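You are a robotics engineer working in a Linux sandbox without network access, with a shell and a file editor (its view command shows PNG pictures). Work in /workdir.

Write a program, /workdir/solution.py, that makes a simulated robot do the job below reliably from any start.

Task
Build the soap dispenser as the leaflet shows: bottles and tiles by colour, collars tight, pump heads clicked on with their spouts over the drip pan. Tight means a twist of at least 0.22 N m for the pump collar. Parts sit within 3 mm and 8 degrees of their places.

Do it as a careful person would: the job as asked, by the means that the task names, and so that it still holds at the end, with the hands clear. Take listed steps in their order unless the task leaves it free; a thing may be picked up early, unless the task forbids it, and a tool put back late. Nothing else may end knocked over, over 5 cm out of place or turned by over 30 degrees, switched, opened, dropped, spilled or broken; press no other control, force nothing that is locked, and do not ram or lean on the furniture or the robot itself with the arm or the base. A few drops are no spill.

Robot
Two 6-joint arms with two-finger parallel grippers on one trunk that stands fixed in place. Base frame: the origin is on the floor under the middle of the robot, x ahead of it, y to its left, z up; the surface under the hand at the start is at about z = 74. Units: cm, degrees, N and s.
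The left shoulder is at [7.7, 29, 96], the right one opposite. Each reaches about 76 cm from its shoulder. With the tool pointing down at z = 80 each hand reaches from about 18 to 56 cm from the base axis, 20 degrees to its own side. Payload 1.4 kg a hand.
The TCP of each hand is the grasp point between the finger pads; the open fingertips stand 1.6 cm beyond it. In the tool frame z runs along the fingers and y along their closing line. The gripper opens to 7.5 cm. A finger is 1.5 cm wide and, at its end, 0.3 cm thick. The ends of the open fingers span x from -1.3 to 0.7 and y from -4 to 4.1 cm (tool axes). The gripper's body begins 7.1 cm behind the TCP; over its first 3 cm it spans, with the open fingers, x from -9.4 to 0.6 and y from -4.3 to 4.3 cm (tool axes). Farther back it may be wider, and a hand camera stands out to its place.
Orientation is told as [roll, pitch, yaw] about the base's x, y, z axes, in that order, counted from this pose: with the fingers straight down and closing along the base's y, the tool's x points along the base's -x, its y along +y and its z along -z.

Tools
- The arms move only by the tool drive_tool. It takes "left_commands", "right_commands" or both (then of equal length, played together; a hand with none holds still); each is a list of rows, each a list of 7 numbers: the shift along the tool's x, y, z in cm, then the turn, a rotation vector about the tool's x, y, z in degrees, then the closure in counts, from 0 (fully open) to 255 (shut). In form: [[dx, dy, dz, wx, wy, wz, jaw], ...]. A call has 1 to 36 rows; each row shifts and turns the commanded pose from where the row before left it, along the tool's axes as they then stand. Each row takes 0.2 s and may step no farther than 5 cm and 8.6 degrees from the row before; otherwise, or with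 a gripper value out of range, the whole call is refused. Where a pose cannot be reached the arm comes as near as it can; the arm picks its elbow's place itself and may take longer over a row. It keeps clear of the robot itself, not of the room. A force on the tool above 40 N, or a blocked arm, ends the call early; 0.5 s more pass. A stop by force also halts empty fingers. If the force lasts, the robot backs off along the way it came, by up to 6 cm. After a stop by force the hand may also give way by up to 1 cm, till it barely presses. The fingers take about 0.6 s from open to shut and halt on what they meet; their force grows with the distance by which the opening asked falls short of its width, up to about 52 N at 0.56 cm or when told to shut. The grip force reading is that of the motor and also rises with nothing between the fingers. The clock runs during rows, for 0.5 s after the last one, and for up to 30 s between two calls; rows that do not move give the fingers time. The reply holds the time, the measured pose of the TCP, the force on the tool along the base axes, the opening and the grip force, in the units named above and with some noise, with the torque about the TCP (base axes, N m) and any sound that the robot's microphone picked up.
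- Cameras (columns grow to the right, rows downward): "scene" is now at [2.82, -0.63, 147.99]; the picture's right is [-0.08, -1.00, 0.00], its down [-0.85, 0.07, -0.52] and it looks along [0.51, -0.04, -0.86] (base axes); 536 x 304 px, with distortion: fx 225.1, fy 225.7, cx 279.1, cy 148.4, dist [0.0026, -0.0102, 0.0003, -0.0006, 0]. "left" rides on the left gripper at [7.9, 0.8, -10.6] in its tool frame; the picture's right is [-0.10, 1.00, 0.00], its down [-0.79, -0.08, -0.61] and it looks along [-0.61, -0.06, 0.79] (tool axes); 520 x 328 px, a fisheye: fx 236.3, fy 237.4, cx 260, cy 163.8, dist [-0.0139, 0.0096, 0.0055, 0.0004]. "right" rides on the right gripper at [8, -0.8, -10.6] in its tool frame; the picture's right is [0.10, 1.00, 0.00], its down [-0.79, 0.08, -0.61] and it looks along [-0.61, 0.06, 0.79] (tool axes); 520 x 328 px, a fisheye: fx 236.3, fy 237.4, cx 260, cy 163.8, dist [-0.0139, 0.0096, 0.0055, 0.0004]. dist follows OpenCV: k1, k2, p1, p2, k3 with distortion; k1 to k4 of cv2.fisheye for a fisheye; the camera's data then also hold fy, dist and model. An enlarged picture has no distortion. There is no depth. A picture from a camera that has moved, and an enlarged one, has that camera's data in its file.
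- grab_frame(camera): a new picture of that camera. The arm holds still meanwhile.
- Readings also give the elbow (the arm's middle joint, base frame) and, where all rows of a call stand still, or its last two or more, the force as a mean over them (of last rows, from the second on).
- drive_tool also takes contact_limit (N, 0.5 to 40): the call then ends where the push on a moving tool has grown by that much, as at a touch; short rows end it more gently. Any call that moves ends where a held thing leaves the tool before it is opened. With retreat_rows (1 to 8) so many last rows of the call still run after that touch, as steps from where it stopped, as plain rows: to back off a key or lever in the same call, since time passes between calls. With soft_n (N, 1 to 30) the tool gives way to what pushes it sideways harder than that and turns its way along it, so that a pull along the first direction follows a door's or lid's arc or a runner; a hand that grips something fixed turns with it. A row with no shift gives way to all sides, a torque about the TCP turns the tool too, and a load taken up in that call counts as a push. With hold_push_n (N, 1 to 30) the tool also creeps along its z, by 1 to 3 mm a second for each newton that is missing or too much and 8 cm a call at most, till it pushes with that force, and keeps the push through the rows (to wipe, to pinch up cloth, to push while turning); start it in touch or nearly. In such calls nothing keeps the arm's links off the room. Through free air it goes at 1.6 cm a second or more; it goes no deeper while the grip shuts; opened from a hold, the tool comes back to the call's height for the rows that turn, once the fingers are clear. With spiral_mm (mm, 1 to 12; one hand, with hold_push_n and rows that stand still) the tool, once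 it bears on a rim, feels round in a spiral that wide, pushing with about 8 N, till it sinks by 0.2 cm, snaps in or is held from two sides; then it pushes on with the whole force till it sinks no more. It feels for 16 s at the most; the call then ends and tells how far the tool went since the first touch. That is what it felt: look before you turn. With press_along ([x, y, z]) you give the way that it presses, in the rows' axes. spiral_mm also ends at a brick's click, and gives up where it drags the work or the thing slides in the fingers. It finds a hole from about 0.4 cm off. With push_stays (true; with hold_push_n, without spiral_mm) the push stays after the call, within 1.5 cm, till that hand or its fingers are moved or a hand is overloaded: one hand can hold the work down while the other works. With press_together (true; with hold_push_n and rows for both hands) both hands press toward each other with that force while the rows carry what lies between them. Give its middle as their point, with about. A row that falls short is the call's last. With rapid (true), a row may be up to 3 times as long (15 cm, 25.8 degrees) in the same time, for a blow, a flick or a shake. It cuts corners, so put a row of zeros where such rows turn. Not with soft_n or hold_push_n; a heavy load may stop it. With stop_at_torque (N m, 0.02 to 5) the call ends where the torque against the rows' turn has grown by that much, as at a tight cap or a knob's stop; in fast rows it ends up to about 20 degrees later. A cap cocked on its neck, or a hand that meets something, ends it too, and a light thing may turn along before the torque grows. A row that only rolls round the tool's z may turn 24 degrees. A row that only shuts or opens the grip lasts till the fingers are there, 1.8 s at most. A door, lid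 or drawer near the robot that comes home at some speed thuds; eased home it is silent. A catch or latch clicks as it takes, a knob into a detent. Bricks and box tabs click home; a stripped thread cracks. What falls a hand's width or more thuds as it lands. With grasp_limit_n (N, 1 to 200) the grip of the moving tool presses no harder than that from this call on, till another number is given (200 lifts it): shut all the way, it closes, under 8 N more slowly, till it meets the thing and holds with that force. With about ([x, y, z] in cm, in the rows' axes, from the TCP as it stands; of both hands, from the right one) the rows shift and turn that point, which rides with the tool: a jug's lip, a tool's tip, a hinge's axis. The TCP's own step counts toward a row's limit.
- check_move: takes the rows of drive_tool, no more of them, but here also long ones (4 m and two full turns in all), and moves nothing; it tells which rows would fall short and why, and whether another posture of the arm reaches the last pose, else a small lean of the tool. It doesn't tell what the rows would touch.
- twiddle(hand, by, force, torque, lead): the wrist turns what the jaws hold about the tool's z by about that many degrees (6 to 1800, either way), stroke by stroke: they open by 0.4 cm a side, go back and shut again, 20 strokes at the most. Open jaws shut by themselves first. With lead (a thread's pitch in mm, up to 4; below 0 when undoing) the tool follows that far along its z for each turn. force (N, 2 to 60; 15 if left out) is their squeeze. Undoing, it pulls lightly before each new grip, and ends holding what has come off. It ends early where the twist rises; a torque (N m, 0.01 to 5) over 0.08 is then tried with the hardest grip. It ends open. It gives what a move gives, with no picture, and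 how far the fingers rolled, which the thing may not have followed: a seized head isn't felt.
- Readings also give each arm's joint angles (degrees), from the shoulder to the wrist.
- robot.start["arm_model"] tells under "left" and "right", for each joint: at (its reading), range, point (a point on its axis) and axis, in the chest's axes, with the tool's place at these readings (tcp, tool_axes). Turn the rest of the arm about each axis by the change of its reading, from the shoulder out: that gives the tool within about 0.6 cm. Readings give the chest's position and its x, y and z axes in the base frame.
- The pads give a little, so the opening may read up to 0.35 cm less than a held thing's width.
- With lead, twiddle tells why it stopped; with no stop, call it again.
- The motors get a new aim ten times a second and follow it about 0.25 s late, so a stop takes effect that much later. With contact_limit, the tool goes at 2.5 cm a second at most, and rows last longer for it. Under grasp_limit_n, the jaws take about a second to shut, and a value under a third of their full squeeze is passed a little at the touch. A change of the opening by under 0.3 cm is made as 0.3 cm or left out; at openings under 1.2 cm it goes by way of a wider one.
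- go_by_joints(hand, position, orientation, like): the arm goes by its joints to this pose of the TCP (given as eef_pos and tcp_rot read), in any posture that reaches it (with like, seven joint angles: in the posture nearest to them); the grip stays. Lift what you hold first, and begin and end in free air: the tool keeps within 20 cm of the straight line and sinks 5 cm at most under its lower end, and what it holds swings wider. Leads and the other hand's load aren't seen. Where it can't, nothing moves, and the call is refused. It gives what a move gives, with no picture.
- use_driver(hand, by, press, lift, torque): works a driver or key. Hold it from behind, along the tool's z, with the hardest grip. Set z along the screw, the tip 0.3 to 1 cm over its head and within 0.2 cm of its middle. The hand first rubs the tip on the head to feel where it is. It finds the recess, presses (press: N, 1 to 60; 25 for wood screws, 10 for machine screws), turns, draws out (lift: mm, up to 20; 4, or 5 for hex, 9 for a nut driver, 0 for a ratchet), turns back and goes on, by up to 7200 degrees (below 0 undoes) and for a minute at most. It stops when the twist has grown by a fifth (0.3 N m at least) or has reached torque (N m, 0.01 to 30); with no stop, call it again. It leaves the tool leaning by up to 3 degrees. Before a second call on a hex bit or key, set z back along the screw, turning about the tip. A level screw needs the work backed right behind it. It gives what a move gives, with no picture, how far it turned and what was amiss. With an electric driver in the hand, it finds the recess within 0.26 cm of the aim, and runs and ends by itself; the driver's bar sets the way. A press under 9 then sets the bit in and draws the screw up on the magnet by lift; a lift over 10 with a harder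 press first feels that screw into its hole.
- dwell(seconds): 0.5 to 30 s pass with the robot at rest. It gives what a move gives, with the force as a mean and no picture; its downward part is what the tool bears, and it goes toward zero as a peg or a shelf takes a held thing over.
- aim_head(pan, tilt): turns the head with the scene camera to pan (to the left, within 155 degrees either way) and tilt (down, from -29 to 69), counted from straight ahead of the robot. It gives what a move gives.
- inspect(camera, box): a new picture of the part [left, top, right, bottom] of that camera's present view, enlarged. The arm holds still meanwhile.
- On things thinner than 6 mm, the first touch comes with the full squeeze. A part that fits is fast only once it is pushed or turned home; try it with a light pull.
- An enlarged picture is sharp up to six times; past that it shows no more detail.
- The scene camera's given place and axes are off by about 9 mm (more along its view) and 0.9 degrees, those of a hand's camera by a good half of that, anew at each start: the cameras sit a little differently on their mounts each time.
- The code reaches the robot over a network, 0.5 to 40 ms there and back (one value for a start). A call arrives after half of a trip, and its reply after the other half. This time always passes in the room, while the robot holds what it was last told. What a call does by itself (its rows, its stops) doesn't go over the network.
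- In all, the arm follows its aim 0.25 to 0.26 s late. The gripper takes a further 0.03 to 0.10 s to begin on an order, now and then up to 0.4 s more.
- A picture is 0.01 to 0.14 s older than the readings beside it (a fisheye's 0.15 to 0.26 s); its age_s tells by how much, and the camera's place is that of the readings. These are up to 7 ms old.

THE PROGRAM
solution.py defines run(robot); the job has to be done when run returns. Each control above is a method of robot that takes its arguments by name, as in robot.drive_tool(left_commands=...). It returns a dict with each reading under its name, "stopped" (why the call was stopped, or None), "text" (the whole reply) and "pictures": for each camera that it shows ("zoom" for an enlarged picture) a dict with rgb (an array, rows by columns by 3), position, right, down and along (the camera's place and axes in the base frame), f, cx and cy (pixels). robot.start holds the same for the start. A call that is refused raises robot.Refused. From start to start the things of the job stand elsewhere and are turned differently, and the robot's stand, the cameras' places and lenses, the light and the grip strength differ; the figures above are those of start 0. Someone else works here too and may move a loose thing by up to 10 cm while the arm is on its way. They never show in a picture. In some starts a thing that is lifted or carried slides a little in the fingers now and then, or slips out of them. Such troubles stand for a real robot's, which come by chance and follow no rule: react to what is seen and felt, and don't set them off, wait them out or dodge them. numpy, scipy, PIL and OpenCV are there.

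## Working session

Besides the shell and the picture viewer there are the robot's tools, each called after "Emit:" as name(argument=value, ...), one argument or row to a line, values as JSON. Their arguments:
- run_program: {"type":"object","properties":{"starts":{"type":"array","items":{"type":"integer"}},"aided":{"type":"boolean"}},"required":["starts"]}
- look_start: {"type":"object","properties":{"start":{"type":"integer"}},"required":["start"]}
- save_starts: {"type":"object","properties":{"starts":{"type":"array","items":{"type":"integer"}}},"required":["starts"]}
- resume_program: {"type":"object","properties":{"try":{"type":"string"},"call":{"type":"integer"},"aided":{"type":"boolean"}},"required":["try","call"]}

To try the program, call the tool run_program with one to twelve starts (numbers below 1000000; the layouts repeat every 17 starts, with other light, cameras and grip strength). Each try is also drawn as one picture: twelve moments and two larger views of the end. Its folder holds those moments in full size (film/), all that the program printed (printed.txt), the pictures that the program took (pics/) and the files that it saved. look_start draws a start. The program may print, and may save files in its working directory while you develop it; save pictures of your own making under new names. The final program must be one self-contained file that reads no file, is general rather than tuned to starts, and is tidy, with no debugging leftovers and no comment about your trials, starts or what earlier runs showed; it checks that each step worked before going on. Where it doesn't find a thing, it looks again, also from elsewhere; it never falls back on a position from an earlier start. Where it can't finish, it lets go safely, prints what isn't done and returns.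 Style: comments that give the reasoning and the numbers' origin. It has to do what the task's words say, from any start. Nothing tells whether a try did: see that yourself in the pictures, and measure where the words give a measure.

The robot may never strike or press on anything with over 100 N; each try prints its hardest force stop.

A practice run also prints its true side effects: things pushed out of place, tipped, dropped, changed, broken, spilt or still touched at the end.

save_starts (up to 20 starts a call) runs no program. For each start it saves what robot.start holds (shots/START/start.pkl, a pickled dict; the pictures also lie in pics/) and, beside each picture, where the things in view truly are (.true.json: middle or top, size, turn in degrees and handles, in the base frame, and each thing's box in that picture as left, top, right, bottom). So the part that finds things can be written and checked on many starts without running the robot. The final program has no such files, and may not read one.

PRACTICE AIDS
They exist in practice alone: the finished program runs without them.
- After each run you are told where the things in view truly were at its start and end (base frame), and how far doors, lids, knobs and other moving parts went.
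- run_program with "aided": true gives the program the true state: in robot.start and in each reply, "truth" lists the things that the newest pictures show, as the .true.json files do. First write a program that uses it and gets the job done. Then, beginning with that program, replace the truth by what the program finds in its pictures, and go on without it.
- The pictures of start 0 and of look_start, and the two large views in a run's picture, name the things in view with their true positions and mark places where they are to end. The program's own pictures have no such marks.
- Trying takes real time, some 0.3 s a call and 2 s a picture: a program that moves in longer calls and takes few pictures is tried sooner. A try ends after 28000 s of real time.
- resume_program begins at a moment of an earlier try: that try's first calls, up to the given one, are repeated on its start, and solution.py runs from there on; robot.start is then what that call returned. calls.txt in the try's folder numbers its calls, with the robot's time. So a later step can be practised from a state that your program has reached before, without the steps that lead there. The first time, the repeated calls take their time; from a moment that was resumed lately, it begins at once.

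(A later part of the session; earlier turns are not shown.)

Emit:
run_program(
  starts=[409,411,415,416,418,420,421,422,424,417],
)

```text
start 409: the program ran to its end; ended at 1199 s after 802 calls; force stops 0; side effects: none; picture: runs/053_start409/film.png
truly, at the start (base frame, cm): green refill bottle middle [54.0, 20.2, 80.2], turned -90.0 degrees; green name tile middle [42.5, 12.4, 76.4], turned -90.0 degrees; pump insert middle [55.5, -25.5, 82.1], turned -90.0 degrees; pink refill bottle middle [54.0, 12.4, 80.2], turned -90.0 degrees; pink name tile middle [42.5, 28.0, 76.4], turned -90.0 degrees; pump insert middle [55.5, -31.0, 82.1], turned -90.0 degrees; orange refill bottle middle [68.6, 22.6, 76.3], turned 90.0 degrees; orange name tile middle [42.5, 20.2, 76.4], turned -90.0 degrees; pump insert middle [55.5, -36.5, 82.1], turned -90.0 degrees; black yoke middle [38.0, -5.0, 76.2], turned -90.0 degrees; steel drip pan middle [34.0, 20.0, 75.6], turned -90.0 degrees; pump collar middle [50.7, -21.1, 75.9], turned -148.0 degrees; pump head middle [34.1, -23.4, 75.8], turned -113.0 degrees; pump collar middle [50.5, -37.3, 75.9], turned -4.0 degrees; pump head middle [40.0, -36.2, 75.8], turned 139.0 degrees; pump collar middle [50.0, -43.3, 75.9], turned 50.0 degrees
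truly, at the end (base frame, cm): green refill bottle middle [52.6, 1.5, 81.8], turned 0.0 degrees; green name tile middle [48.8, 1.6, 78.0], turned -89.0 degrees; pump insert middle [52.6, -5.1, 83.7], turned -30.0 degrees; pink refill bottle middle [52.6, -5.0, 81.8], turned 0.0 degrees; pink name tile middle [48.7, -5.0, 78.0], turned -90.0 degrees; pump insert middle [52.6, -11.6, 83.7], turned -54.0 degrees; orange refill bottle middle [52.6, -11.7, 81.8], turned 90.0 degrees; orange name tile middle [48.7, -11.6, 78.0], turned -90.0 degrees; pump insert middle [52.6, 1.6, 83.7], turned -15.0 degrees; black yoke middle [52.6, -5.1, 84.9], turned -90.0 degrees; steel drip pan middle [45.5, -5.1, 77.2], turned -90.0 degrees; pump collar middle [52.6, -11.7, 86.6], turned -163.0 degrees; pump head middle [50.5, 1.6, 90.1], turned -90.0 degrees; pump collar middle [52.6, -5.0, 86.6], turned 13.0 degrees; pump head middle [50.5, -11.6, 90.2], turned -89.0 degrees; pump collar middle [52.6, 1.5, 86.6], turned 63.0 degrees
The dispenser is built.

start 411: the program ran to its end; ended at 1458 s after 964 calls; force stops 0; side effects: none; picture: runs/053_start411/film.png
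truly, at the start (base frame, cm): green refill bottle middle [59.0, 25.2, 80.2], turned -90.0 degrees; green name tile middle [47.5, 17.4, 76.4], turned -90.0 degrees; pump insert middle [60.5, -20.5, 82.1], turned -90.0 degrees; pink refill bottle middle [55.6, 18.2, 80.2], turned -16.0 degrees; pink name tile middle [47.5, 33.0, 76.4], turned -90.0 degrees; pump insert middle [60.5, -26.0, 82.1], turned -90.0 degrees; orange refill bottle middle [69.9, 30.4, 79.3], turned 47.0 degrees; orange name tile middle [47.5, 25.2, 76.4], turned -90.0 degrees; pump insert middle [60.5, -31.5, 82.1], turned -90.0 degrees; black yoke middle [43.0, 0.0, 76.2], turned -90.0 degrees; steel drip pan middle [39.0, 25.0, 75.6], turned -90.0 degrees; pump collar middle [51.0, -19.0, 75.9], turned -90.0 degrees; pump head middle [43.4, -15.5, 75.8], turned -95.0 degrees; pump collar middle [48.0, -29.0, 75.9], turned 73.0 degrees; pump head middle [35.1, -27.3, 75.8], turned 60.0 degrees; pump collar middle [52.7, -38.1, 75.9], turned 168.0 degrees
truly, at the end (base frame, cm): green refill bottle middle [57.5, 6.6, 81.8], turned -90.0 degrees; green name tile middle [53.8, 6.6, 78.0], turned -90.0 degrees; pump insert middle [57.5, 6.6, 83.7], turned -24.0 degrees; pink refill bottle middle [57.6, 0.0, 81.8], turned 0.0 degrees; pink name tile middle [53.8, 0.1, 78.0], turned -90.0 degrees; pump insert middle [57.6, 0.0, 83.7], turned -13.0 degrees; orange refill bottle middle [57.6, -6.6, 81.8], turned 0.0 degrees; orange name tile middle [53.8, -6.5, 78.0], turned -90.0 degrees; pump insert middle [57.5, -6.6, 83.7], turned -38.0 degrees; black yoke middle [57.6, 0.0, 84.9], turned -90.0 degrees; steel drip pan middle [50.5, -0.1, 77.2], turned -90.0 degrees; pump collar middle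 [57.6, 0.0, 86.6], turned -72.0 degrees; pump head middle [55.4, 6.6, 90.1], turned -90.0 degrees; pump collar middle [57.6, -6.6, 86.6], turned 45.0 degrees; pump head middle [55.4, -6.6, 90.1], turned -90.0 degrees; pump collar middle [57.5, 6.6, 86.6], turned -95.0 degrees
green tile: it does not sit right
green collar: it does not go in
pink pump head: the pump head is not where it was
The dispenser is built.

start 415: the program ran to its end; ended at 1147 s after 733 calls; force stops 0; side effects: none; picture: runs/053_start415/film.png
truly, at the start (base frame, cm): green refill bottle middle [59.0, 20.2, 80.2], turned -90.0 degrees; green name tile middle [47.5, 12.4, 76.4], turned -90.0 degrees; pump insert middle [60.5, -25.5, 82.1], turned -90.0 degrees; pink refill bottle middle [59.0, 12.4, 80.2], turned -90.0 degrees; pink name tile middle [47.5, 28.0, 76.4], turned -90.0 degrees; pump insert middle [60.5, -31.0, 82.1], turned -90.0 degrees; orange refill bottle middle [55.1, 32.5, 80.2], turned 66.0 degrees; orange name tile middle [47.5, 20.2, 76.4], turned -90.0 degrees; pump insert middle [60.5, -36.5, 82.1], turned -90.0 degrees; black yoke middle [43.0, -5.0, 76.2], turned -90.0 degrees; steel drip pan middle [44.1, 19.1, 75.6], turned 90.0 degrees; pump collar middle [51.0, -24.0, 75.9], turned -90.0 degrees; pump head middle [40.9, -24.0, 75.8], turned -90.0 degrees; pump collar middle [51.0, -31.0, 75.9], turned -90.0 degrees; pump head middle [37.6, -30.3, 75.8], turned 157.0 degrees; pump collar middle [54.3, -43.5, 75.9], turned 171.0 degrees
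truly, at the end (base frame, cm): green refill bottle middle [57.6, 1.7, 81.8], turned -90.0 degrees; green name tile middle [53.8, 1.6, 78.0], turned -89.0 degrees; pump insert middle [57.6, 1.7, 83.7], turned -31.0 degrees; pink refill bottle middle [57.6, -5.0, 81.8], turned -90.0 degrees; pink name tile middle [53.8, -4.9, 78.0], turned -91.0 degrees; pump insert middle [57.5, -5.0, 83.7], turned -27.0 degrees; orange refill bottle middle [57.6, -11.6, 81.8], turned 90.0 degrees; orange name tile middle [53.8, -11.6, 78.0], turned -90.0 degrees; pump insert middle [57.7, -11.6, 83.7], turned -55.0 degrees; black yoke middle [57.6, -5.1, 84.9], turned -91.0 degrees; steel drip pan middle [50.5, -5.1, 77.2], turned 90.0 degrees; pump collar middle [57.6, -5.0, 86.6], turned -60.0 degrees; pump head middle [55.4, -5.0, 90.1], turned -90.0 degrees; pump collar middle [57.6, -11.6, 86.6], turned -96.0 degrees; pump head middle [55.5, 1.7, 90.1], turned -89.0 degrees; pump collar middle [57.6, 1.7, 86.6], turned -112.0 degrees
The dispenser is built.

start 416: the program ran to its end; ended at 1194 s after 793 calls; force stops 0; side effects: none; picture: runs/053_start416/film.png
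truly, at the start (base frame, cm): green refill bottle middle [49.4, 20.4, 80.2], turned -103.0 degrees; green name tile middle [42.5, 7.4, 76.4], turned -90.0 degrees; pump insert middle [55.5, -30.5, 82.1], turned -90.0 degrees; pink refill bottle middle [50.5, 8.5, 80.2], turned 116.0 degrees; pink name tile middle [42.5, 23.0, 76.4], turned -90.0 degrees; pump insert middle [55.5, -36.0, 82.1], turned -90.0 degrees; orange refill bottle middle [64.0, 26.3, 79.7], turned 129.0 degrees; orange name tile middle [42.5, 15.2, 76.4], turned -90.0 degrees; pump insert middle [55.5, -41.5, 82.1], turned -90.0 degrees; black yoke middle [38.0, -10.0, 76.2], turned -90.0 degrees; steel drip pan middle [33.3, 19.7, 75.6], turned 66.0 degrees; pump collar middle [46.3, -26.8, 75.9], turned 125.0 degrees; pump head middle [30.3, -26.7, 75.8], turned -9.0 degrees; pump collar middle [44.9, -34.9, 75.9], turned 77.0 degrees; pump head middle [35.9, -36.0, 75.8], turned -90.0 degrees; pump collar middle [39.6, -48.1, 75.9], turned -98.0 degrees
truly, at the end (base frame, cm): green refill bottle middle [52.6, -3.3, 81.8], turned -90.0 degrees; green name tile middle [48.8, -3.3, 78.0], turned -90.0 degrees; pump insert middle [52.5, -10.0, 83.7], turned -33.0 degrees; pink refill bottle middle [52.6, -10.0, 81.8], turned 89.0 degrees; pink name tile middle [48.8, -10.0, 78.0], turned -91.0 degrees; pump insert middle [52.6, -3.3, 83.7], turned -11.0 degrees; orange refill bottle middle [52.6, -16.6, 81.8], turned 89.0 degrees; orange name tile middle [48.8, -16.6, 78.0], turned -90.0 degrees; pump insert middle [52.6, -16.6, 83.7], turned -70.0 degrees; black yoke middle [52.6, -10.0, 84.9], turned 90.0 degrees; steel drip pan middle [45.5, -10.1, 77.2], turned 90.0 degrees;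 pump collar middle [52.6, -16.6, 86.6], turned -175.0 degrees; pump head middle [50.5, -16.6, 90.1], turned -90.0 degrees; pump collar middle [52.6, -10.0, 86.6], turned 17.0 degrees; pump head middle [50.4, -10.0, 90.1], turned -89.0 degrees; pump collar middle [52.6, -3.3, 86.6], turned -50.0 degrees
The dispenser is built.

start 418: the program ran to its end; ended at 1226 s after 775 calls; force stops 0; side effects: none; picture: runs/053_start418/film.png
truly, at the start (base frame, cm): green refill bottle middle [48.9, 16.4, 80.2], turned -94.0 degrees; green name tile middle [32.5, 7.4, 76.4], turned -90.0 degrees; pump insert middle [45.5, -30.5, 82.1], turned -90.0 degrees; pink refill bottle middle [38.3, 8.3, 80.2], turned -66.0 degrees; pink name tile middle [32.5, 23.0, 76.4], turned -90.0 degrees; pump insert middle [45.5, -36.0, 82.1], turned -90.0 degrees; orange refill bottle middle [42.3, 24.5, 80.2], turned 86.0 degrees; orange name tile middle [32.5, 15.2, 76.4], turned -90.0 degrees; pump insert middle [45.5, -41.5, 82.1], turned -90.0 degrees; black yoke middle [28.0, -10.0, 76.2], turned -90.0 degrees; steel drip pan middle [23.1, 20.0, 75.6], turned -85.0 degrees; pump collar middle [36.0, -29.0, 75.9], turned -90.0 degrees; pump head middle [30.7, -27.2, 75.8], turned -171.0 degrees; pump collar middle [36.4, -34.3, 75.9], turned -19.0 degrees; pump head middle [21.5, -39.3, 75.8], turned -88.0 degrees; pump collar middle [34.6, -41.7, 75.9], turned -155.0 degrees
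truly, at the end (base frame, cm): green refill bottle middle [42.5, -3.5, 81.8], turned -90.0 degrees; green name tile middle [38.7, -3.4, 78.0], turned -90.0 degrees; pump insert middle [42.5, -16.7, 83.7], turned -63.0 degrees; pink refill bottle middle [42.5, -10.0, 81.8], turned -91.0 degrees; pink name tile middle [38.7, -10.1, 78.0], turned -90.0 degrees; pump insert middle [42.5, -10.0, 83.7], turned -25.0 degrees; orange refill bottle middle [42.5, -16.6, 81.8], turned -1.0 degrees; orange name tile middle [38.7, -16.6, 78.0], turned -91.0 degrees; pump insert middle [42.6, -3.4, 83.7], turned -8.0 degrees; black yoke middle [42.5, -10.1, 84.9], turned -90.0 degrees; steel drip pan middle [35.4, -10.1, 77.2], turned -90.0 degrees; pump collar middle [42.5, -16.6, 86.6], turned -88.0 degrees; pump head middle [40.4, -10.0, 90.1], turned -90.0 degrees; pump collar middle [42.5, -3.5, 86.6], turned 90.0 degrees; pump head middle [40.4, -16.6, 90.1], turned -90.0 degrees; pump collar middle [42.5, -10.0, 86.6], turned -13.0 degrees
green bottle: the green bottle slipped out of the fingers
green collar: the collar is not where it was
The dispenser is built.

start 420: the program ran to its end; ended at 1251 s after 800 calls; force stops 0; side effects: none; picture: runs/053_start420/film.png
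truly, at the start (base frame, cm): green refill bottle middle [44.0, 15.2, 80.2], turned -90.0 degrees; green name tile middle [32.5, 7.4, 76.4], turned -90.0 degrees; pump insert middle [45.5, -30.5, 82.1], turned -90.0 degrees; pink refill bottle middle [39.0, 8.3, 80.2], turned -5.0 degrees; pink name tile middle [32.5, 23.0, 76.4], turned -90.0 degrees; pump insert middle [45.5, -36.0, 82.1], turned -90.0 degrees; orange refill bottle middle [56.5, 15.0, 76.3], turned 74.0 degrees; orange name tile middle [32.5, 15.2, 76.4], turned -90.0 degrees; pump insert middle [45.5, -41.5, 82.1], turned -90.0 degrees; black yoke middle [28.0, -10.0, 76.2], turned -90.0 degrees; steel drip pan middle [24.0, 15.0, 75.6], turned -90.0 degrees; pump collar middle [35.8, -27.8, 75.9], turned -102.0 degrees; pump head middle [25.9, -29.0, 75.8], turned -90.0 degrees; pump collar middle [33.5, -37.9, 75.9], turned 57.0 degrees; pump head middle [27.1, -37.4, 75.8], turned 169.0 degrees; pump collar middle [29.5, -44.3, 75.9], turned -114.0 degrees
truly, at the end (base frame, cm): green refill bottle middle [42.5, -3.4, 81.8], turned -1.0 degrees; green name tile middle [38.7, -3.4, 78.0], turned -90.0 degrees; pump insert middle [42.6, -3.4, 83.7], turned -111.0 degrees; pink refill bottle middle [42.5, -10.0, 81.8], turned -1.0 degrees; pink name tile middle [38.7, -9.9, 78.0], turned -90.0 degrees; pump insert middle [42.5, -10.0, 83.7], turned -91.0 degrees; orange refill bottle middle [42.5, -16.6, 81.8], turned 89.0 degrees; orange name tile middle [38.7, -16.6, 78.0], turned -91.0 degrees; pump insert middle [42.5, -16.6, 83.7], turned -83.0 degrees; black yoke middle [42.5, -10.1, 84.9], turned -90.0 degrees; steel drip pan middle [35.4, -10.1, 77.2], turned -90.0 degrees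; pump collar middle [42.5, -16.6, 86.6], turned -128.0 degrees; pump head middle [40.3, -10.0, 90.2], turned -91.0 degrees; pump collar middle [42.5, -10.0, 86.6], turned 134.0 degrees; pump head middle [40.5, -3.4, 90.1], turned -90.0 degrees; pump collar middle [42.5, -3.4, 86.6], turned -52.0 degrees
orange pump head: the pump head is not where it was
The dispenser is built.

start 421: the program ran to its end; ended at 1247 s after 813 calls; force stops 0; side effects: none; picture: runs/053_start421/film.png
truly, at the start (base frame, cm): green refill bottle middle [68.8, 27.9, 79.7], turned 37.0 degrees; green name tile middle [47.5, 17.4, 76.4], turned -90.0 degrees; pump insert middle [60.5, -20.5, 82.1], turned -90.0 degrees; pink refill bottle middle [59.0, 17.4, 80.2], turned -90.0 degrees; pink name tile middle [47.5, 33.0, 76.4], turned -90.0 degrees; pump insert middle [60.5, -26.0, 82.1], turned -90.0 degrees; orange refill bottle middle [55.1, 32.4, 80.2], turned -18.0 degrees; orange name tile middle [47.5, 25.2, 76.4], turned -90.0 degrees; pump insert middle [60.5, -31.5, 82.1], turned -90.0 degrees; black yoke middle [43.0, 0.0, 76.2], turned -90.0 degrees; steel drip pan middle [39.0, 25.0, 75.6], turned -90.0 degrees; pump collar middle [48.4, -18.6, 75.9], turned 12.0 degrees; pump head middle [35.1, -13.2, 75.8], turned -77.0 degrees; pump collar middle [53.0, -24.4, 75.9], turned -123.0 degrees; pump head middle [34.2, -25.6, 75.8], turned 127.0 degrees; pump collar middle [54.3, -34.4, 75.9], turned 103.0 degrees
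truly, at the end (base frame, cm): green refill bottle middle [57.6, 6.5, 81.8], turned 0.0 degrees; green name tile middle [53.8, 6.6, 78.0], turned -90.0 degrees; pump insert middle [57.7, 6.5, 83.7], turned -121.0 degrees; pink refill bottle middle [57.6, -0.1, 81.8], turned -90.0 degrees; pink name tile middle [53.7, 0.0, 78.0], turned -90.0 degrees; pump insert middle [57.6, -6.6, 83.7], turned -42.0 degrees; orange refill bottle middle [57.6, -6.6, 81.8], turned 0.0 degrees; orange name tile middle [53.8, -6.6, 78.0], turned -90.0 degrees; pump insert middle [57.6, -0.1, 83.7], turned -32.0 degrees; black yoke middle [57.6, 0.0, 84.9], turned -90.0 degrees; steel drip pan middle [50.5, -0.1, 77.2], turned -90.0 degrees; pump collar middle [57.6, 6.5, 86.6], turned 0.0 degrees; pump head middle [55.6, 6.5, 90.1], turned -90.0 degrees; pump collar middle [57.6, -0.1, 86.6], turned -135.0 degrees; pump head middle [55.5, 0.0, 90.1], turned -90.0 degrees; pump collar middle [57.6, -6.6, 86.6], turned 104.0 degrees
The dispenser is built.

start 422: the program ran to its end; ended at 1247 s after 831 calls; force stops 0; side effects: none; picture: runs/053_start422/film.png
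truly, at the start (base frame, cm): green refill bottle middle [66.8, 32.0, 76.3], turned -152.0 degrees; green name tile middle [42.5, 17.4, 76.4], turned -90.0 degrees; pump insert middle [55.5, -20.5, 82.1], turned -90.0 degrees; pink refill bottle middle [54.0, 17.4, 80.2], turned -90.0 degrees; pink name tile middle [42.5, 33.0, 76.4], turned -90.0 degrees; pump insert middle [55.5, -26.0, 82.1], turned -90.0 degrees; orange refill bottle middle [51.4, 36.1, 80.2], turned 165.0 degrees; orange name tile middle [42.5, 25.2, 76.4], turned -90.0 degrees; pump insert middle [55.5, -31.5, 82.1], turned -90.0 degrees; black yoke middle [38.0, 0.0, 76.2], turned -90.0 degrees; steel drip pan middle [34.5, 21.8, 75.6], turned 74.0 degrees; pump collar middle [43.1, -16.6, 75.9], turned 25.0 degrees; pump head middle [34.6, -19.3, 75.8], turned 80.0 degrees; pump collar middle [44.0, -27.5, 75.9], turned -120.0 degrees; pump head middle [28.1, -27.3, 75.8], turned -86.0 degrees; pump collar middle [49.0, -33.2, 75.9], turned -168.0 degrees
truly, at the end (base frame, cm): green refill bottle middle [52.6, 6.5, 81.8], turned -90.0 degrees; green name tile middle [48.8, 6.5, 78.0], turned -90.0 degrees; pump insert middle [52.6, 6.5, 83.7], turned -86.0 degrees; pink refill bottle middle [52.6, 0.0, 81.8], turned -91.0 degrees; pink name tile middle [48.8, 0.1, 78.0], turned -90.0 degrees; pump insert middle [52.6, 0.0, 83.7], turned -103.0 degrees; orange refill bottle middle [52.6, -6.6, 81.8], turned 90.0 degrees; orange name tile middle [48.7, -6.5, 78.0], turned -90.0 degrees; pump insert middle [52.6, -6.6, 83.7], turned -90.0 degrees; black yoke middle [52.6, 0.0, 84.9], turned -90.0 degrees; steel drip pan middle [45.4, 0.1, 77.2], turned -90.0 degrees; pump collar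 middle [52.6, 6.5, 86.6], turned 2.0 degrees; pump head middle [50.5, -6.6, 90.1], turned -90.0 degrees; pump collar middle [52.6, 0.0, 86.6], turned 158.0 degrees; pump head middle [50.5, 6.6, 90.1], turned -90.0 degrees; pump collar middle [52.6, -6.6, 86.6], turned -165.0 degrees
The dispenser is built.

start 424: the program ran to its end; ended at 1275 s after 815 calls; force stops 0; side effects: none; picture: runs/053_start424/film.png
truly, at the start (base frame, cm): green refill bottle middle [69.3, 29.4, 79.3], turned 90.0 degrees; green name tile middle [47.5, 22.4, 76.4], turned -90.0 degrees; pump insert middle [60.5, -15.5, 82.1], turned -90.0 degrees; pink refill bottle middle [53.2, 21.9, 80.2], turned 115.0 degrees; pink name tile middle [47.5, 38.0, 76.4], turned -90.0 degrees; pump insert middle [60.5, -21.0, 82.1], turned -90.0 degrees; orange refill bottle middle [58.3, 42.9, 80.2], turned -119.0 degrees; orange name tile middle [47.5, 30.2, 76.4], turned -90.0 degrees; pump insert middle [60.5, -26.5, 82.1], turned -90.0 degrees; black yoke middle [43.0, 5.0, 76.2], turned -90.0 degrees; steel drip pan middle [39.6, 35.6, 75.6], turned -113.0 degrees; pump collar middle [50.2, -10.2, 75.9], turned -54.0 degrees; pump head middle [39.3, -9.9, 75.8], turned 91.0 degrees; pump collar middle [51.0, -21.0, 75.9], turned -90.0 degrees; pump head middle [40.9, -21.0, 75.8], turned -90.0 degrees; pump collar middle [48.6, -30.8, 75.9], turned 147.0 degrees
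truly, at the end (base frame, cm): green refill bottle middle [57.6, 11.6, 81.8], turned 90.0 degrees; green name tile middle [53.8, 11.6, 78.0], turned -90.0 degrees; pump insert middle [57.6, 5.1, 83.7], turned -129.0 degrees; pink refill bottle middle [57.6, 5.0, 81.8], turned 180.0 degrees; pink name tile middle [53.7, 5.0, 78.0], turned -90.0 degrees; pump insert middle [57.6, -1.5, 83.7], turned -101.0 degrees; orange refill bottle middle [57.6, -1.6, 81.8], turned 180.0 degrees; orange name tile middle [53.8, -1.5, 78.0], turned -90.0 degrees; pump insert middle [57.6, 11.6, 83.7], turned -120.0 degrees; black yoke middle [57.6, 4.9, 84.9], turned -91.0 degrees; steel drip pan middle [50.4, 5.1, 77.2], turned 90.0 degrees; pump collar middle [57.6, 11.6, 86.6], turned -64.0 degrees; pump head middle [55.5, -1.6, 90.1], turned -89.0 degrees; pump collar middle [57.6, 5.0, 86.6], turned -73.0 degrees; pump head middle [55.4, 11.6, 90.1], turned -90.0 degrees; pump collar middle [57.6, -1.6, 86.6], turned 164.0 degrees
The dispenser is built.

start 417: the program ran to its end; ended at 1123 s after 739 calls; force stops 0; side effects: none; picture: runs/053_start417/film.png
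truly, at the start (base frame, cm): green refill bottle middle [43.1, 30.7, 80.2], turned -98.0 degrees; green name tile middle [37.5, 22.4, 76.4], turned -90.0 degrees; pump insert middle [50.5, -15.5, 82.1], turned -90.0 degrees; pink refill bottle middle [44.2, 23.5, 80.2], turned 37.0 degrees; pink name tile middle [37.5, 38.0, 76.4], turned -90.0 degrees; pump insert middle [50.5, -21.0, 82.1], turned -90.0 degrees; orange refill bottle middle [52.8, 37.7, 80.2], turned -55.0 degrees; orange name tile middle [37.5, 30.2, 76.4], turned -90.0 degrees; pump insert middle [50.5, -26.5, 82.1], turned -90.0 degrees; black yoke middle [33.0, 5.0, 76.2], turned -90.0 degrees; steel drip pan middle [29.0, 30.0, 75.6], turned -90.0 degrees; pump collar middle [41.0, -14.0, 75.9], turned -90.0 degrees; pump head middle [30.0, -12.0, 75.8], turned -79.0 degrees; pump collar middle [41.0, -21.0, 75.9], turned -90.0 degrees; pump head middle [34.7, -21.6, 75.8], turned -169.0 degrees; pump collar middle [39.2, -33.0, 75.9], turned -92.0 degrees
truly, at the end (base frame, cm): green refill bottle middle [47.6, 11.6, 81.8], turned 89.0 degrees; green name tile middle [43.8, 11.6, 78.0], turned -90.0 degrees; pump insert middle [47.6, 11.6, 83.7], turned -122.0 degrees; pink refill bottle middle [47.6, 5.0, 81.8], turned 90.0 degrees; pink name tile middle [43.8, 5.1, 78.0], turned -90.0 degrees; pump insert middle [47.6, 5.0, 83.7], turned -135.0 degrees; orange refill bottle middle [47.6, -1.6, 81.8], turned -91.0 degrees; orange name tile middle [43.7, -1.5, 78.0], turned -90.0 degrees; pump insert middle [47.5, -1.6, 83.7], turned -90.0 degrees; black yoke middle [47.6, 4.9, 84.9], turned -90.0 degrees; steel drip pan middle [40.5, 5.1, 77.2], turned 90.0 degrees; pump collar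 middle [47.6, 11.6, 86.6], turned -42.0 degrees; pump head middle [45.5, 11.6, 90.1], turned -90.0 degrees; pump collar middle [47.6, -1.6, 86.6], turned -111.0 degrees; pump head middle [45.5, 5.0, 90.1], turned -90.0 degrees; pump collar middle [47.6, 5.0, 86.6], turned -29.0 degrees
The dispenser is built.
```

```bash
cd /workdir && ls runs/053_start409 runs/053_start409/film; ls runs/053_start409/pics | tail -6; tail -5 runs/053_start409/calls.txt | cut -c1-200; python3 - <<'E'
from PIL import Image
S=[409,411,415,416,418,420,421,422,424,417]
for k in range(2):
    ims=[Image.open(f'runs/053_start{s}/film.png') for s in S[5*k:5*k+5]]
    w,h=ims[0].size
    out=Image.new('RGB',(w,400*5))
    for i,im in enumerate(ims): out.paste(im.crop((0,h-400,w,h)),(0,400*i))
    out.save(f'tmp/end{k}.png')
E
```

```text
runs/053_start409:
calls.txt
film
film.png
pics
printed.txt
solution.py

runs/053_start409/film:
00_0s.png
01_66s.png
02_103s.png
03_145s.png
04_205s.png
05_271s.png
06_400s.png
07_495s.png
08_685s.png
09_943s.png
10_1046s.png
11_1199s.png
839_zoom.json
839_zoom.png
851_right.json
851_right.png
852_zoom.json
852_zoom.png
798 1192.5 s drive_tool
799 1194.3 s drive_tool
800 1194.3 s grab_frame
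801 1194.3 s inspect
802 1198.8 s drive_tool
```

View /workdir/tmp/end0.png

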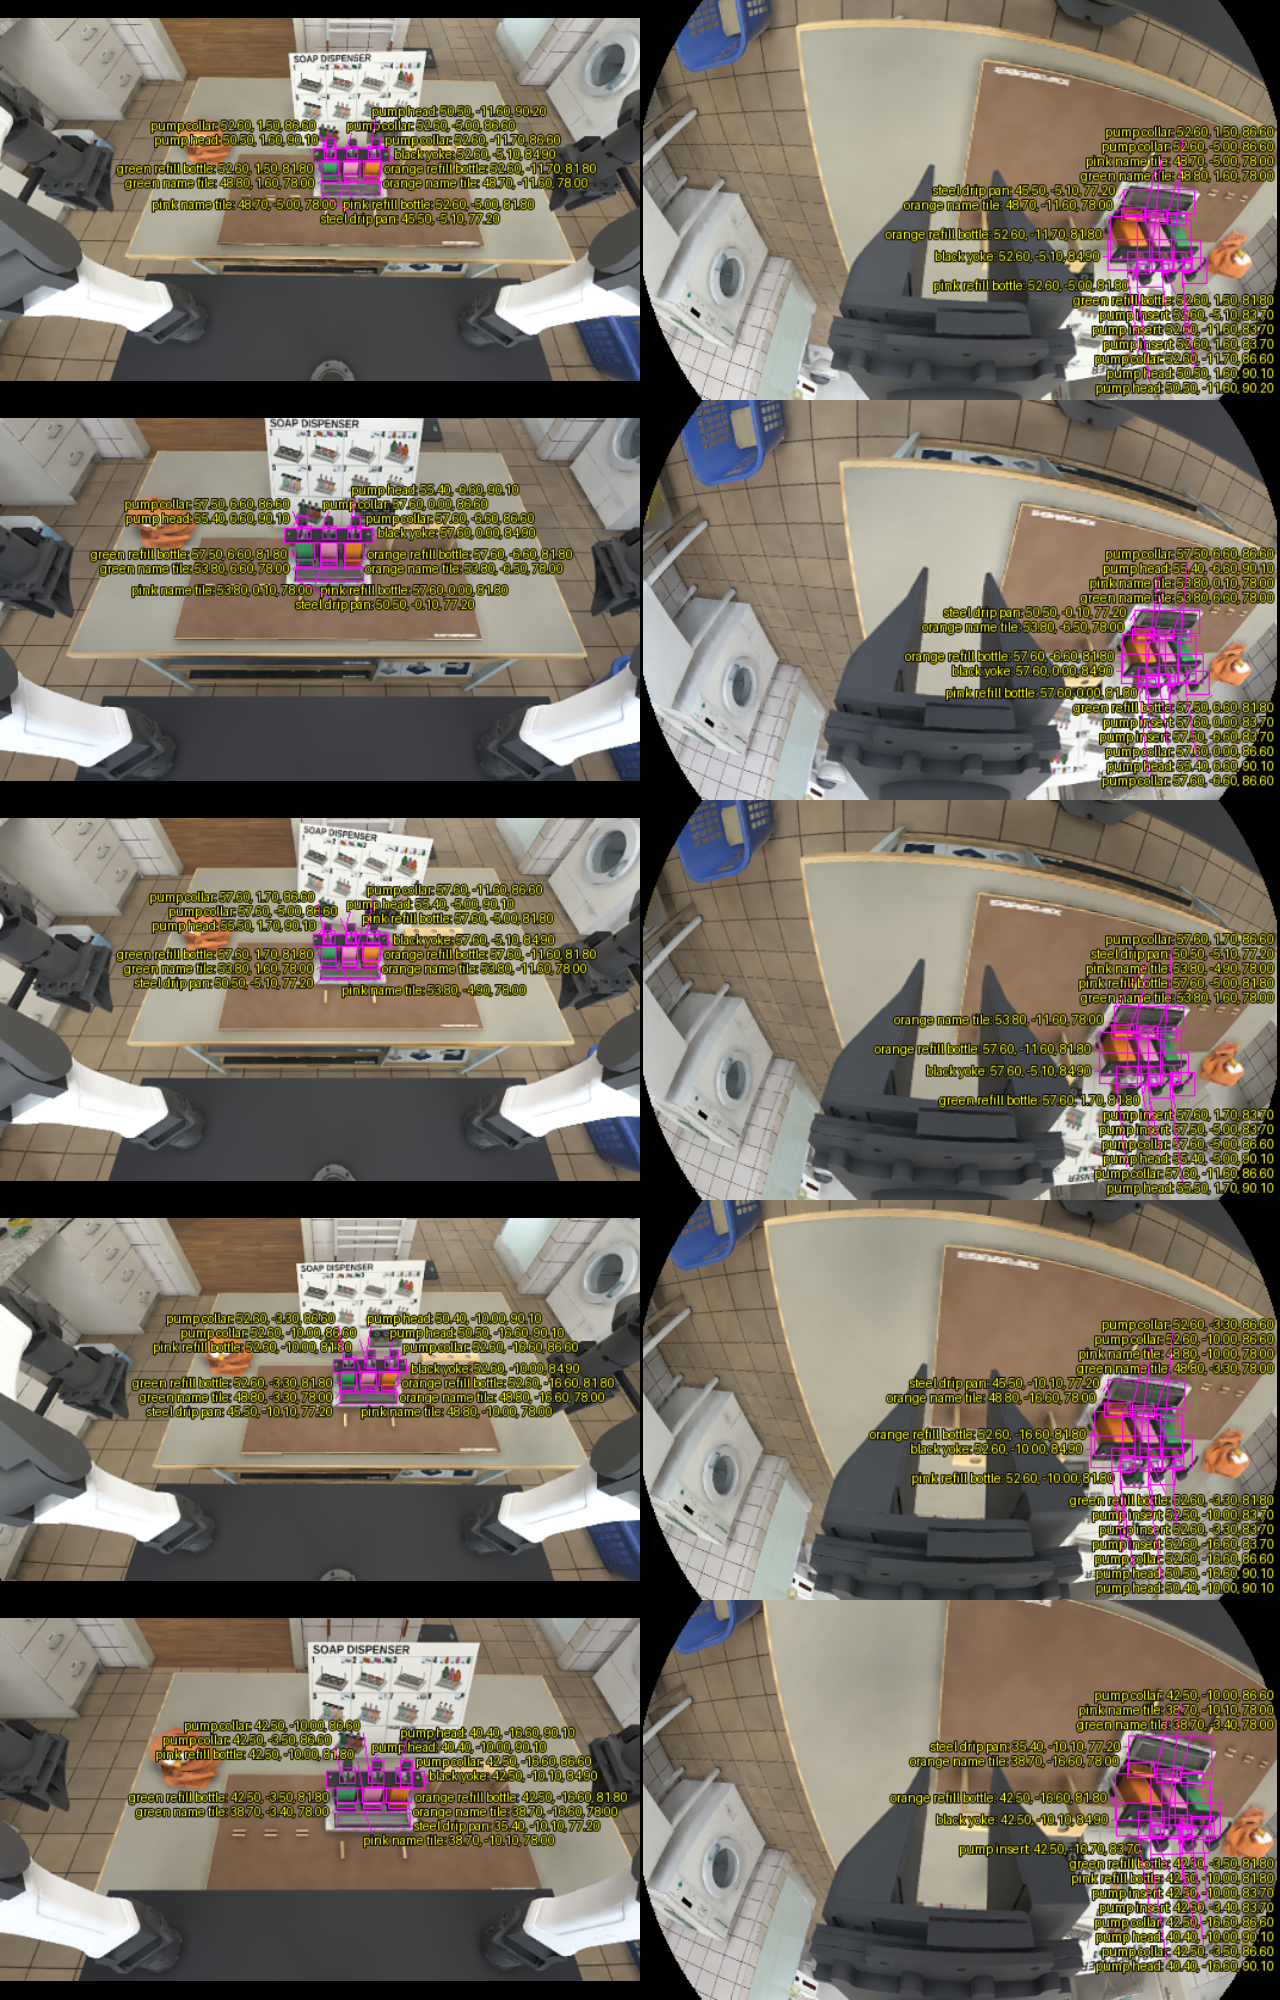

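View /workdir/tmp/end1.png

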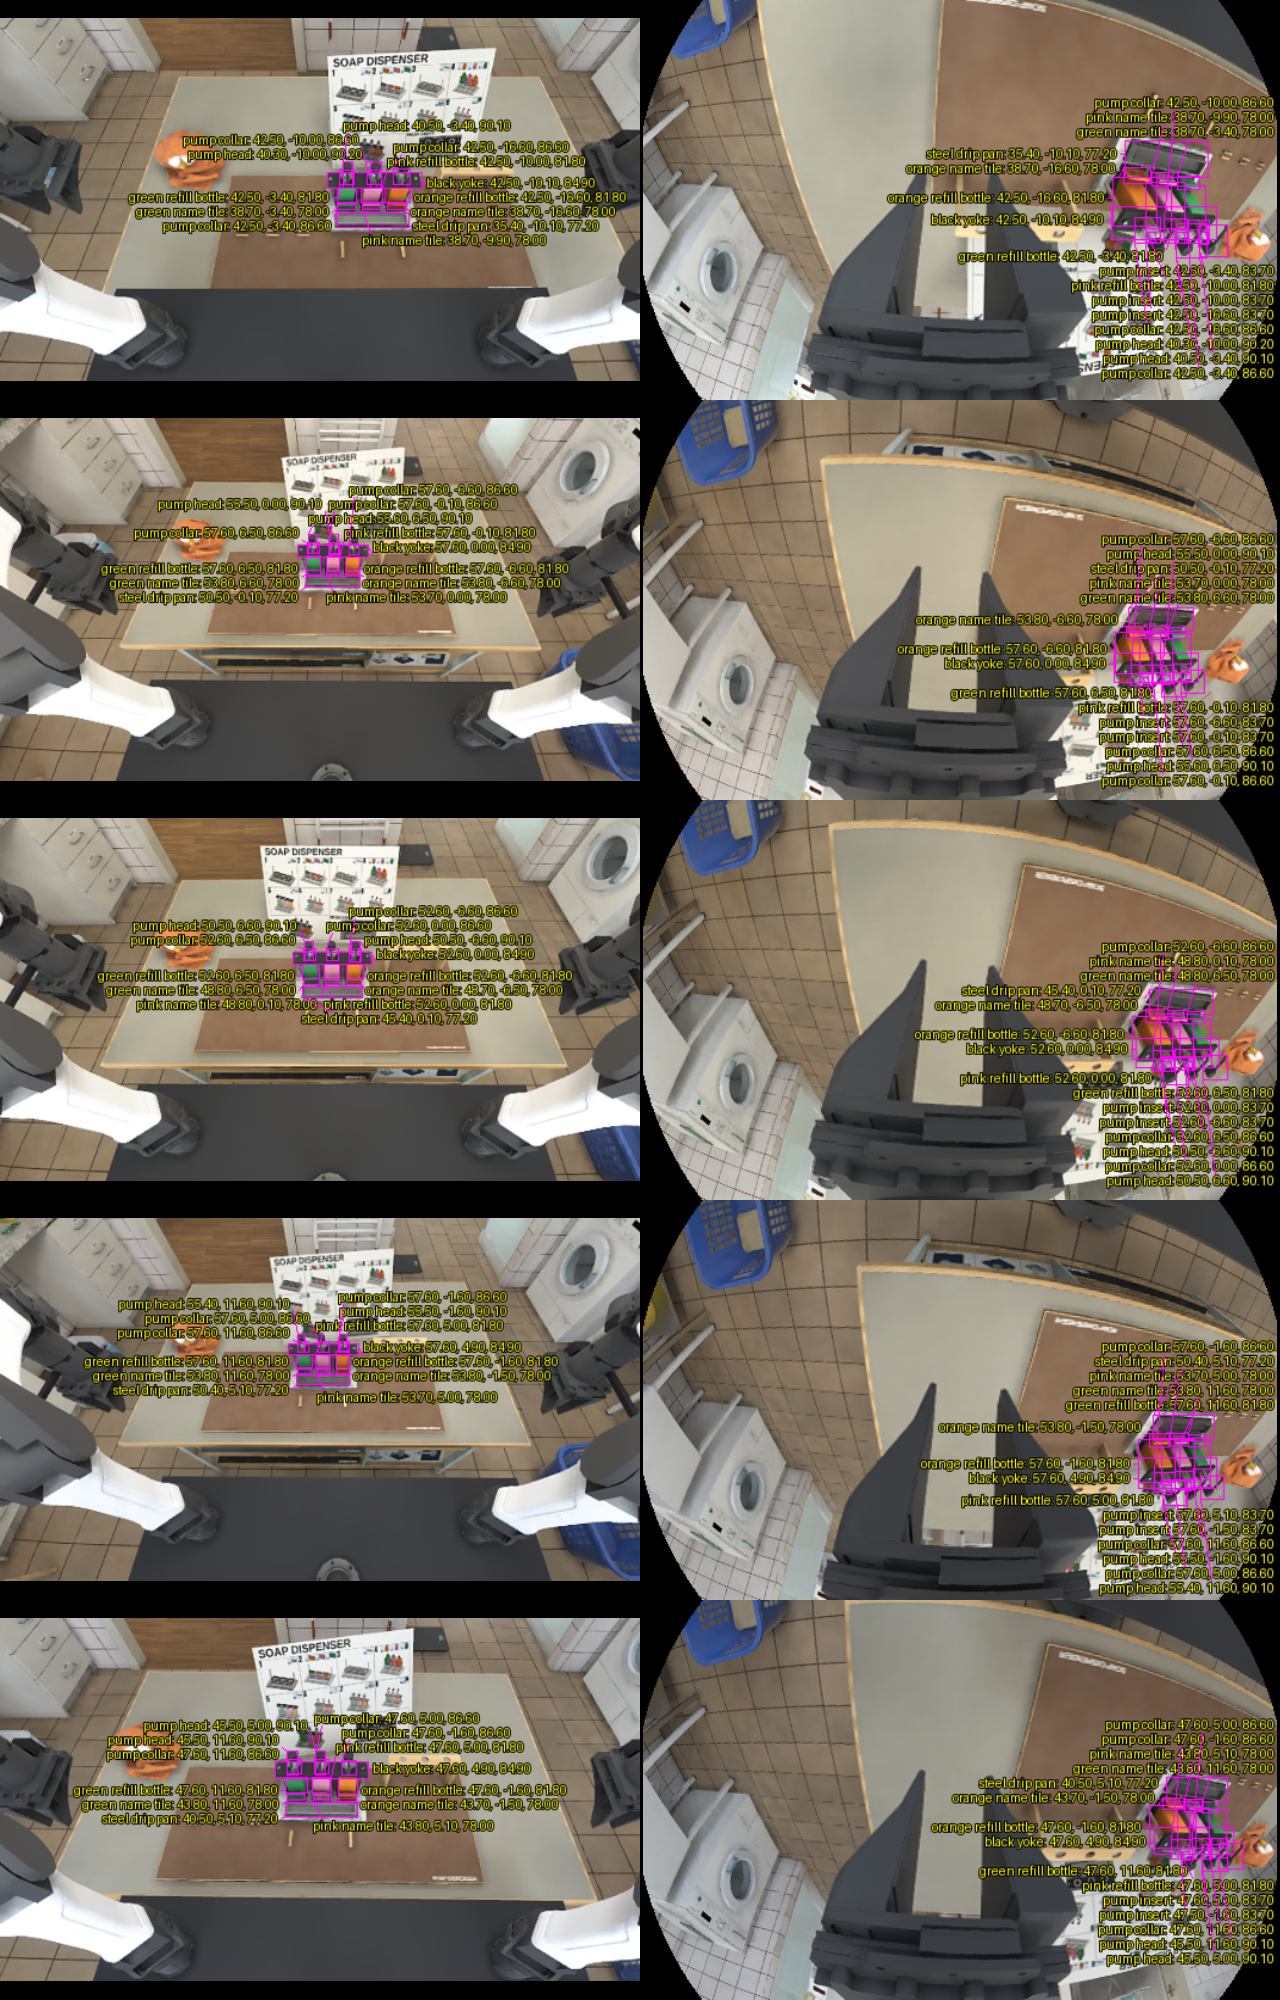

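```bash
cd /workdir && python3 - <<'E'
from PIL import Image, ImageDraw
import glob,os
S=[409,411,415,416,418,420,421,422,424,417]
out=Image.new('RGB',(2*1040,5*400))
for i,s in enumerate(S):
    fs=[f for f in glob.glob(f'runs/053_start{s}/pics/*.png') if 'zoom' not in f and 'scene' not in f]
    f=max(fs,key=lambda f:int(os.path.basename(f).split('_')[0]))
    im=Image.open(f).convert('RGB').crop((0,0,520,200)).rotate(180).resize((1040,400),Image.LANCZOS)
    ImageDraw.Draw(im).text((5,5),f'{s} {os.path.basename(f)}',fill='yellow')
    out.paste(im,(1040*(i%2),400*(i//2)))
out.save('tmp/m.png')
E
for s in 409 411 415 416 418 420 421 422 424 417; do echo $s $(grep -c . runs/053_start$s/calls.txt) $(grep -ci snap runs/053_start$s/calls.txt); done
```

```text
409 802 0
411 964 0
415 733 0
416 793 0
418 775 0
420 800 0
421 813 0
422 831 0
424 815 0
417 739 0
```

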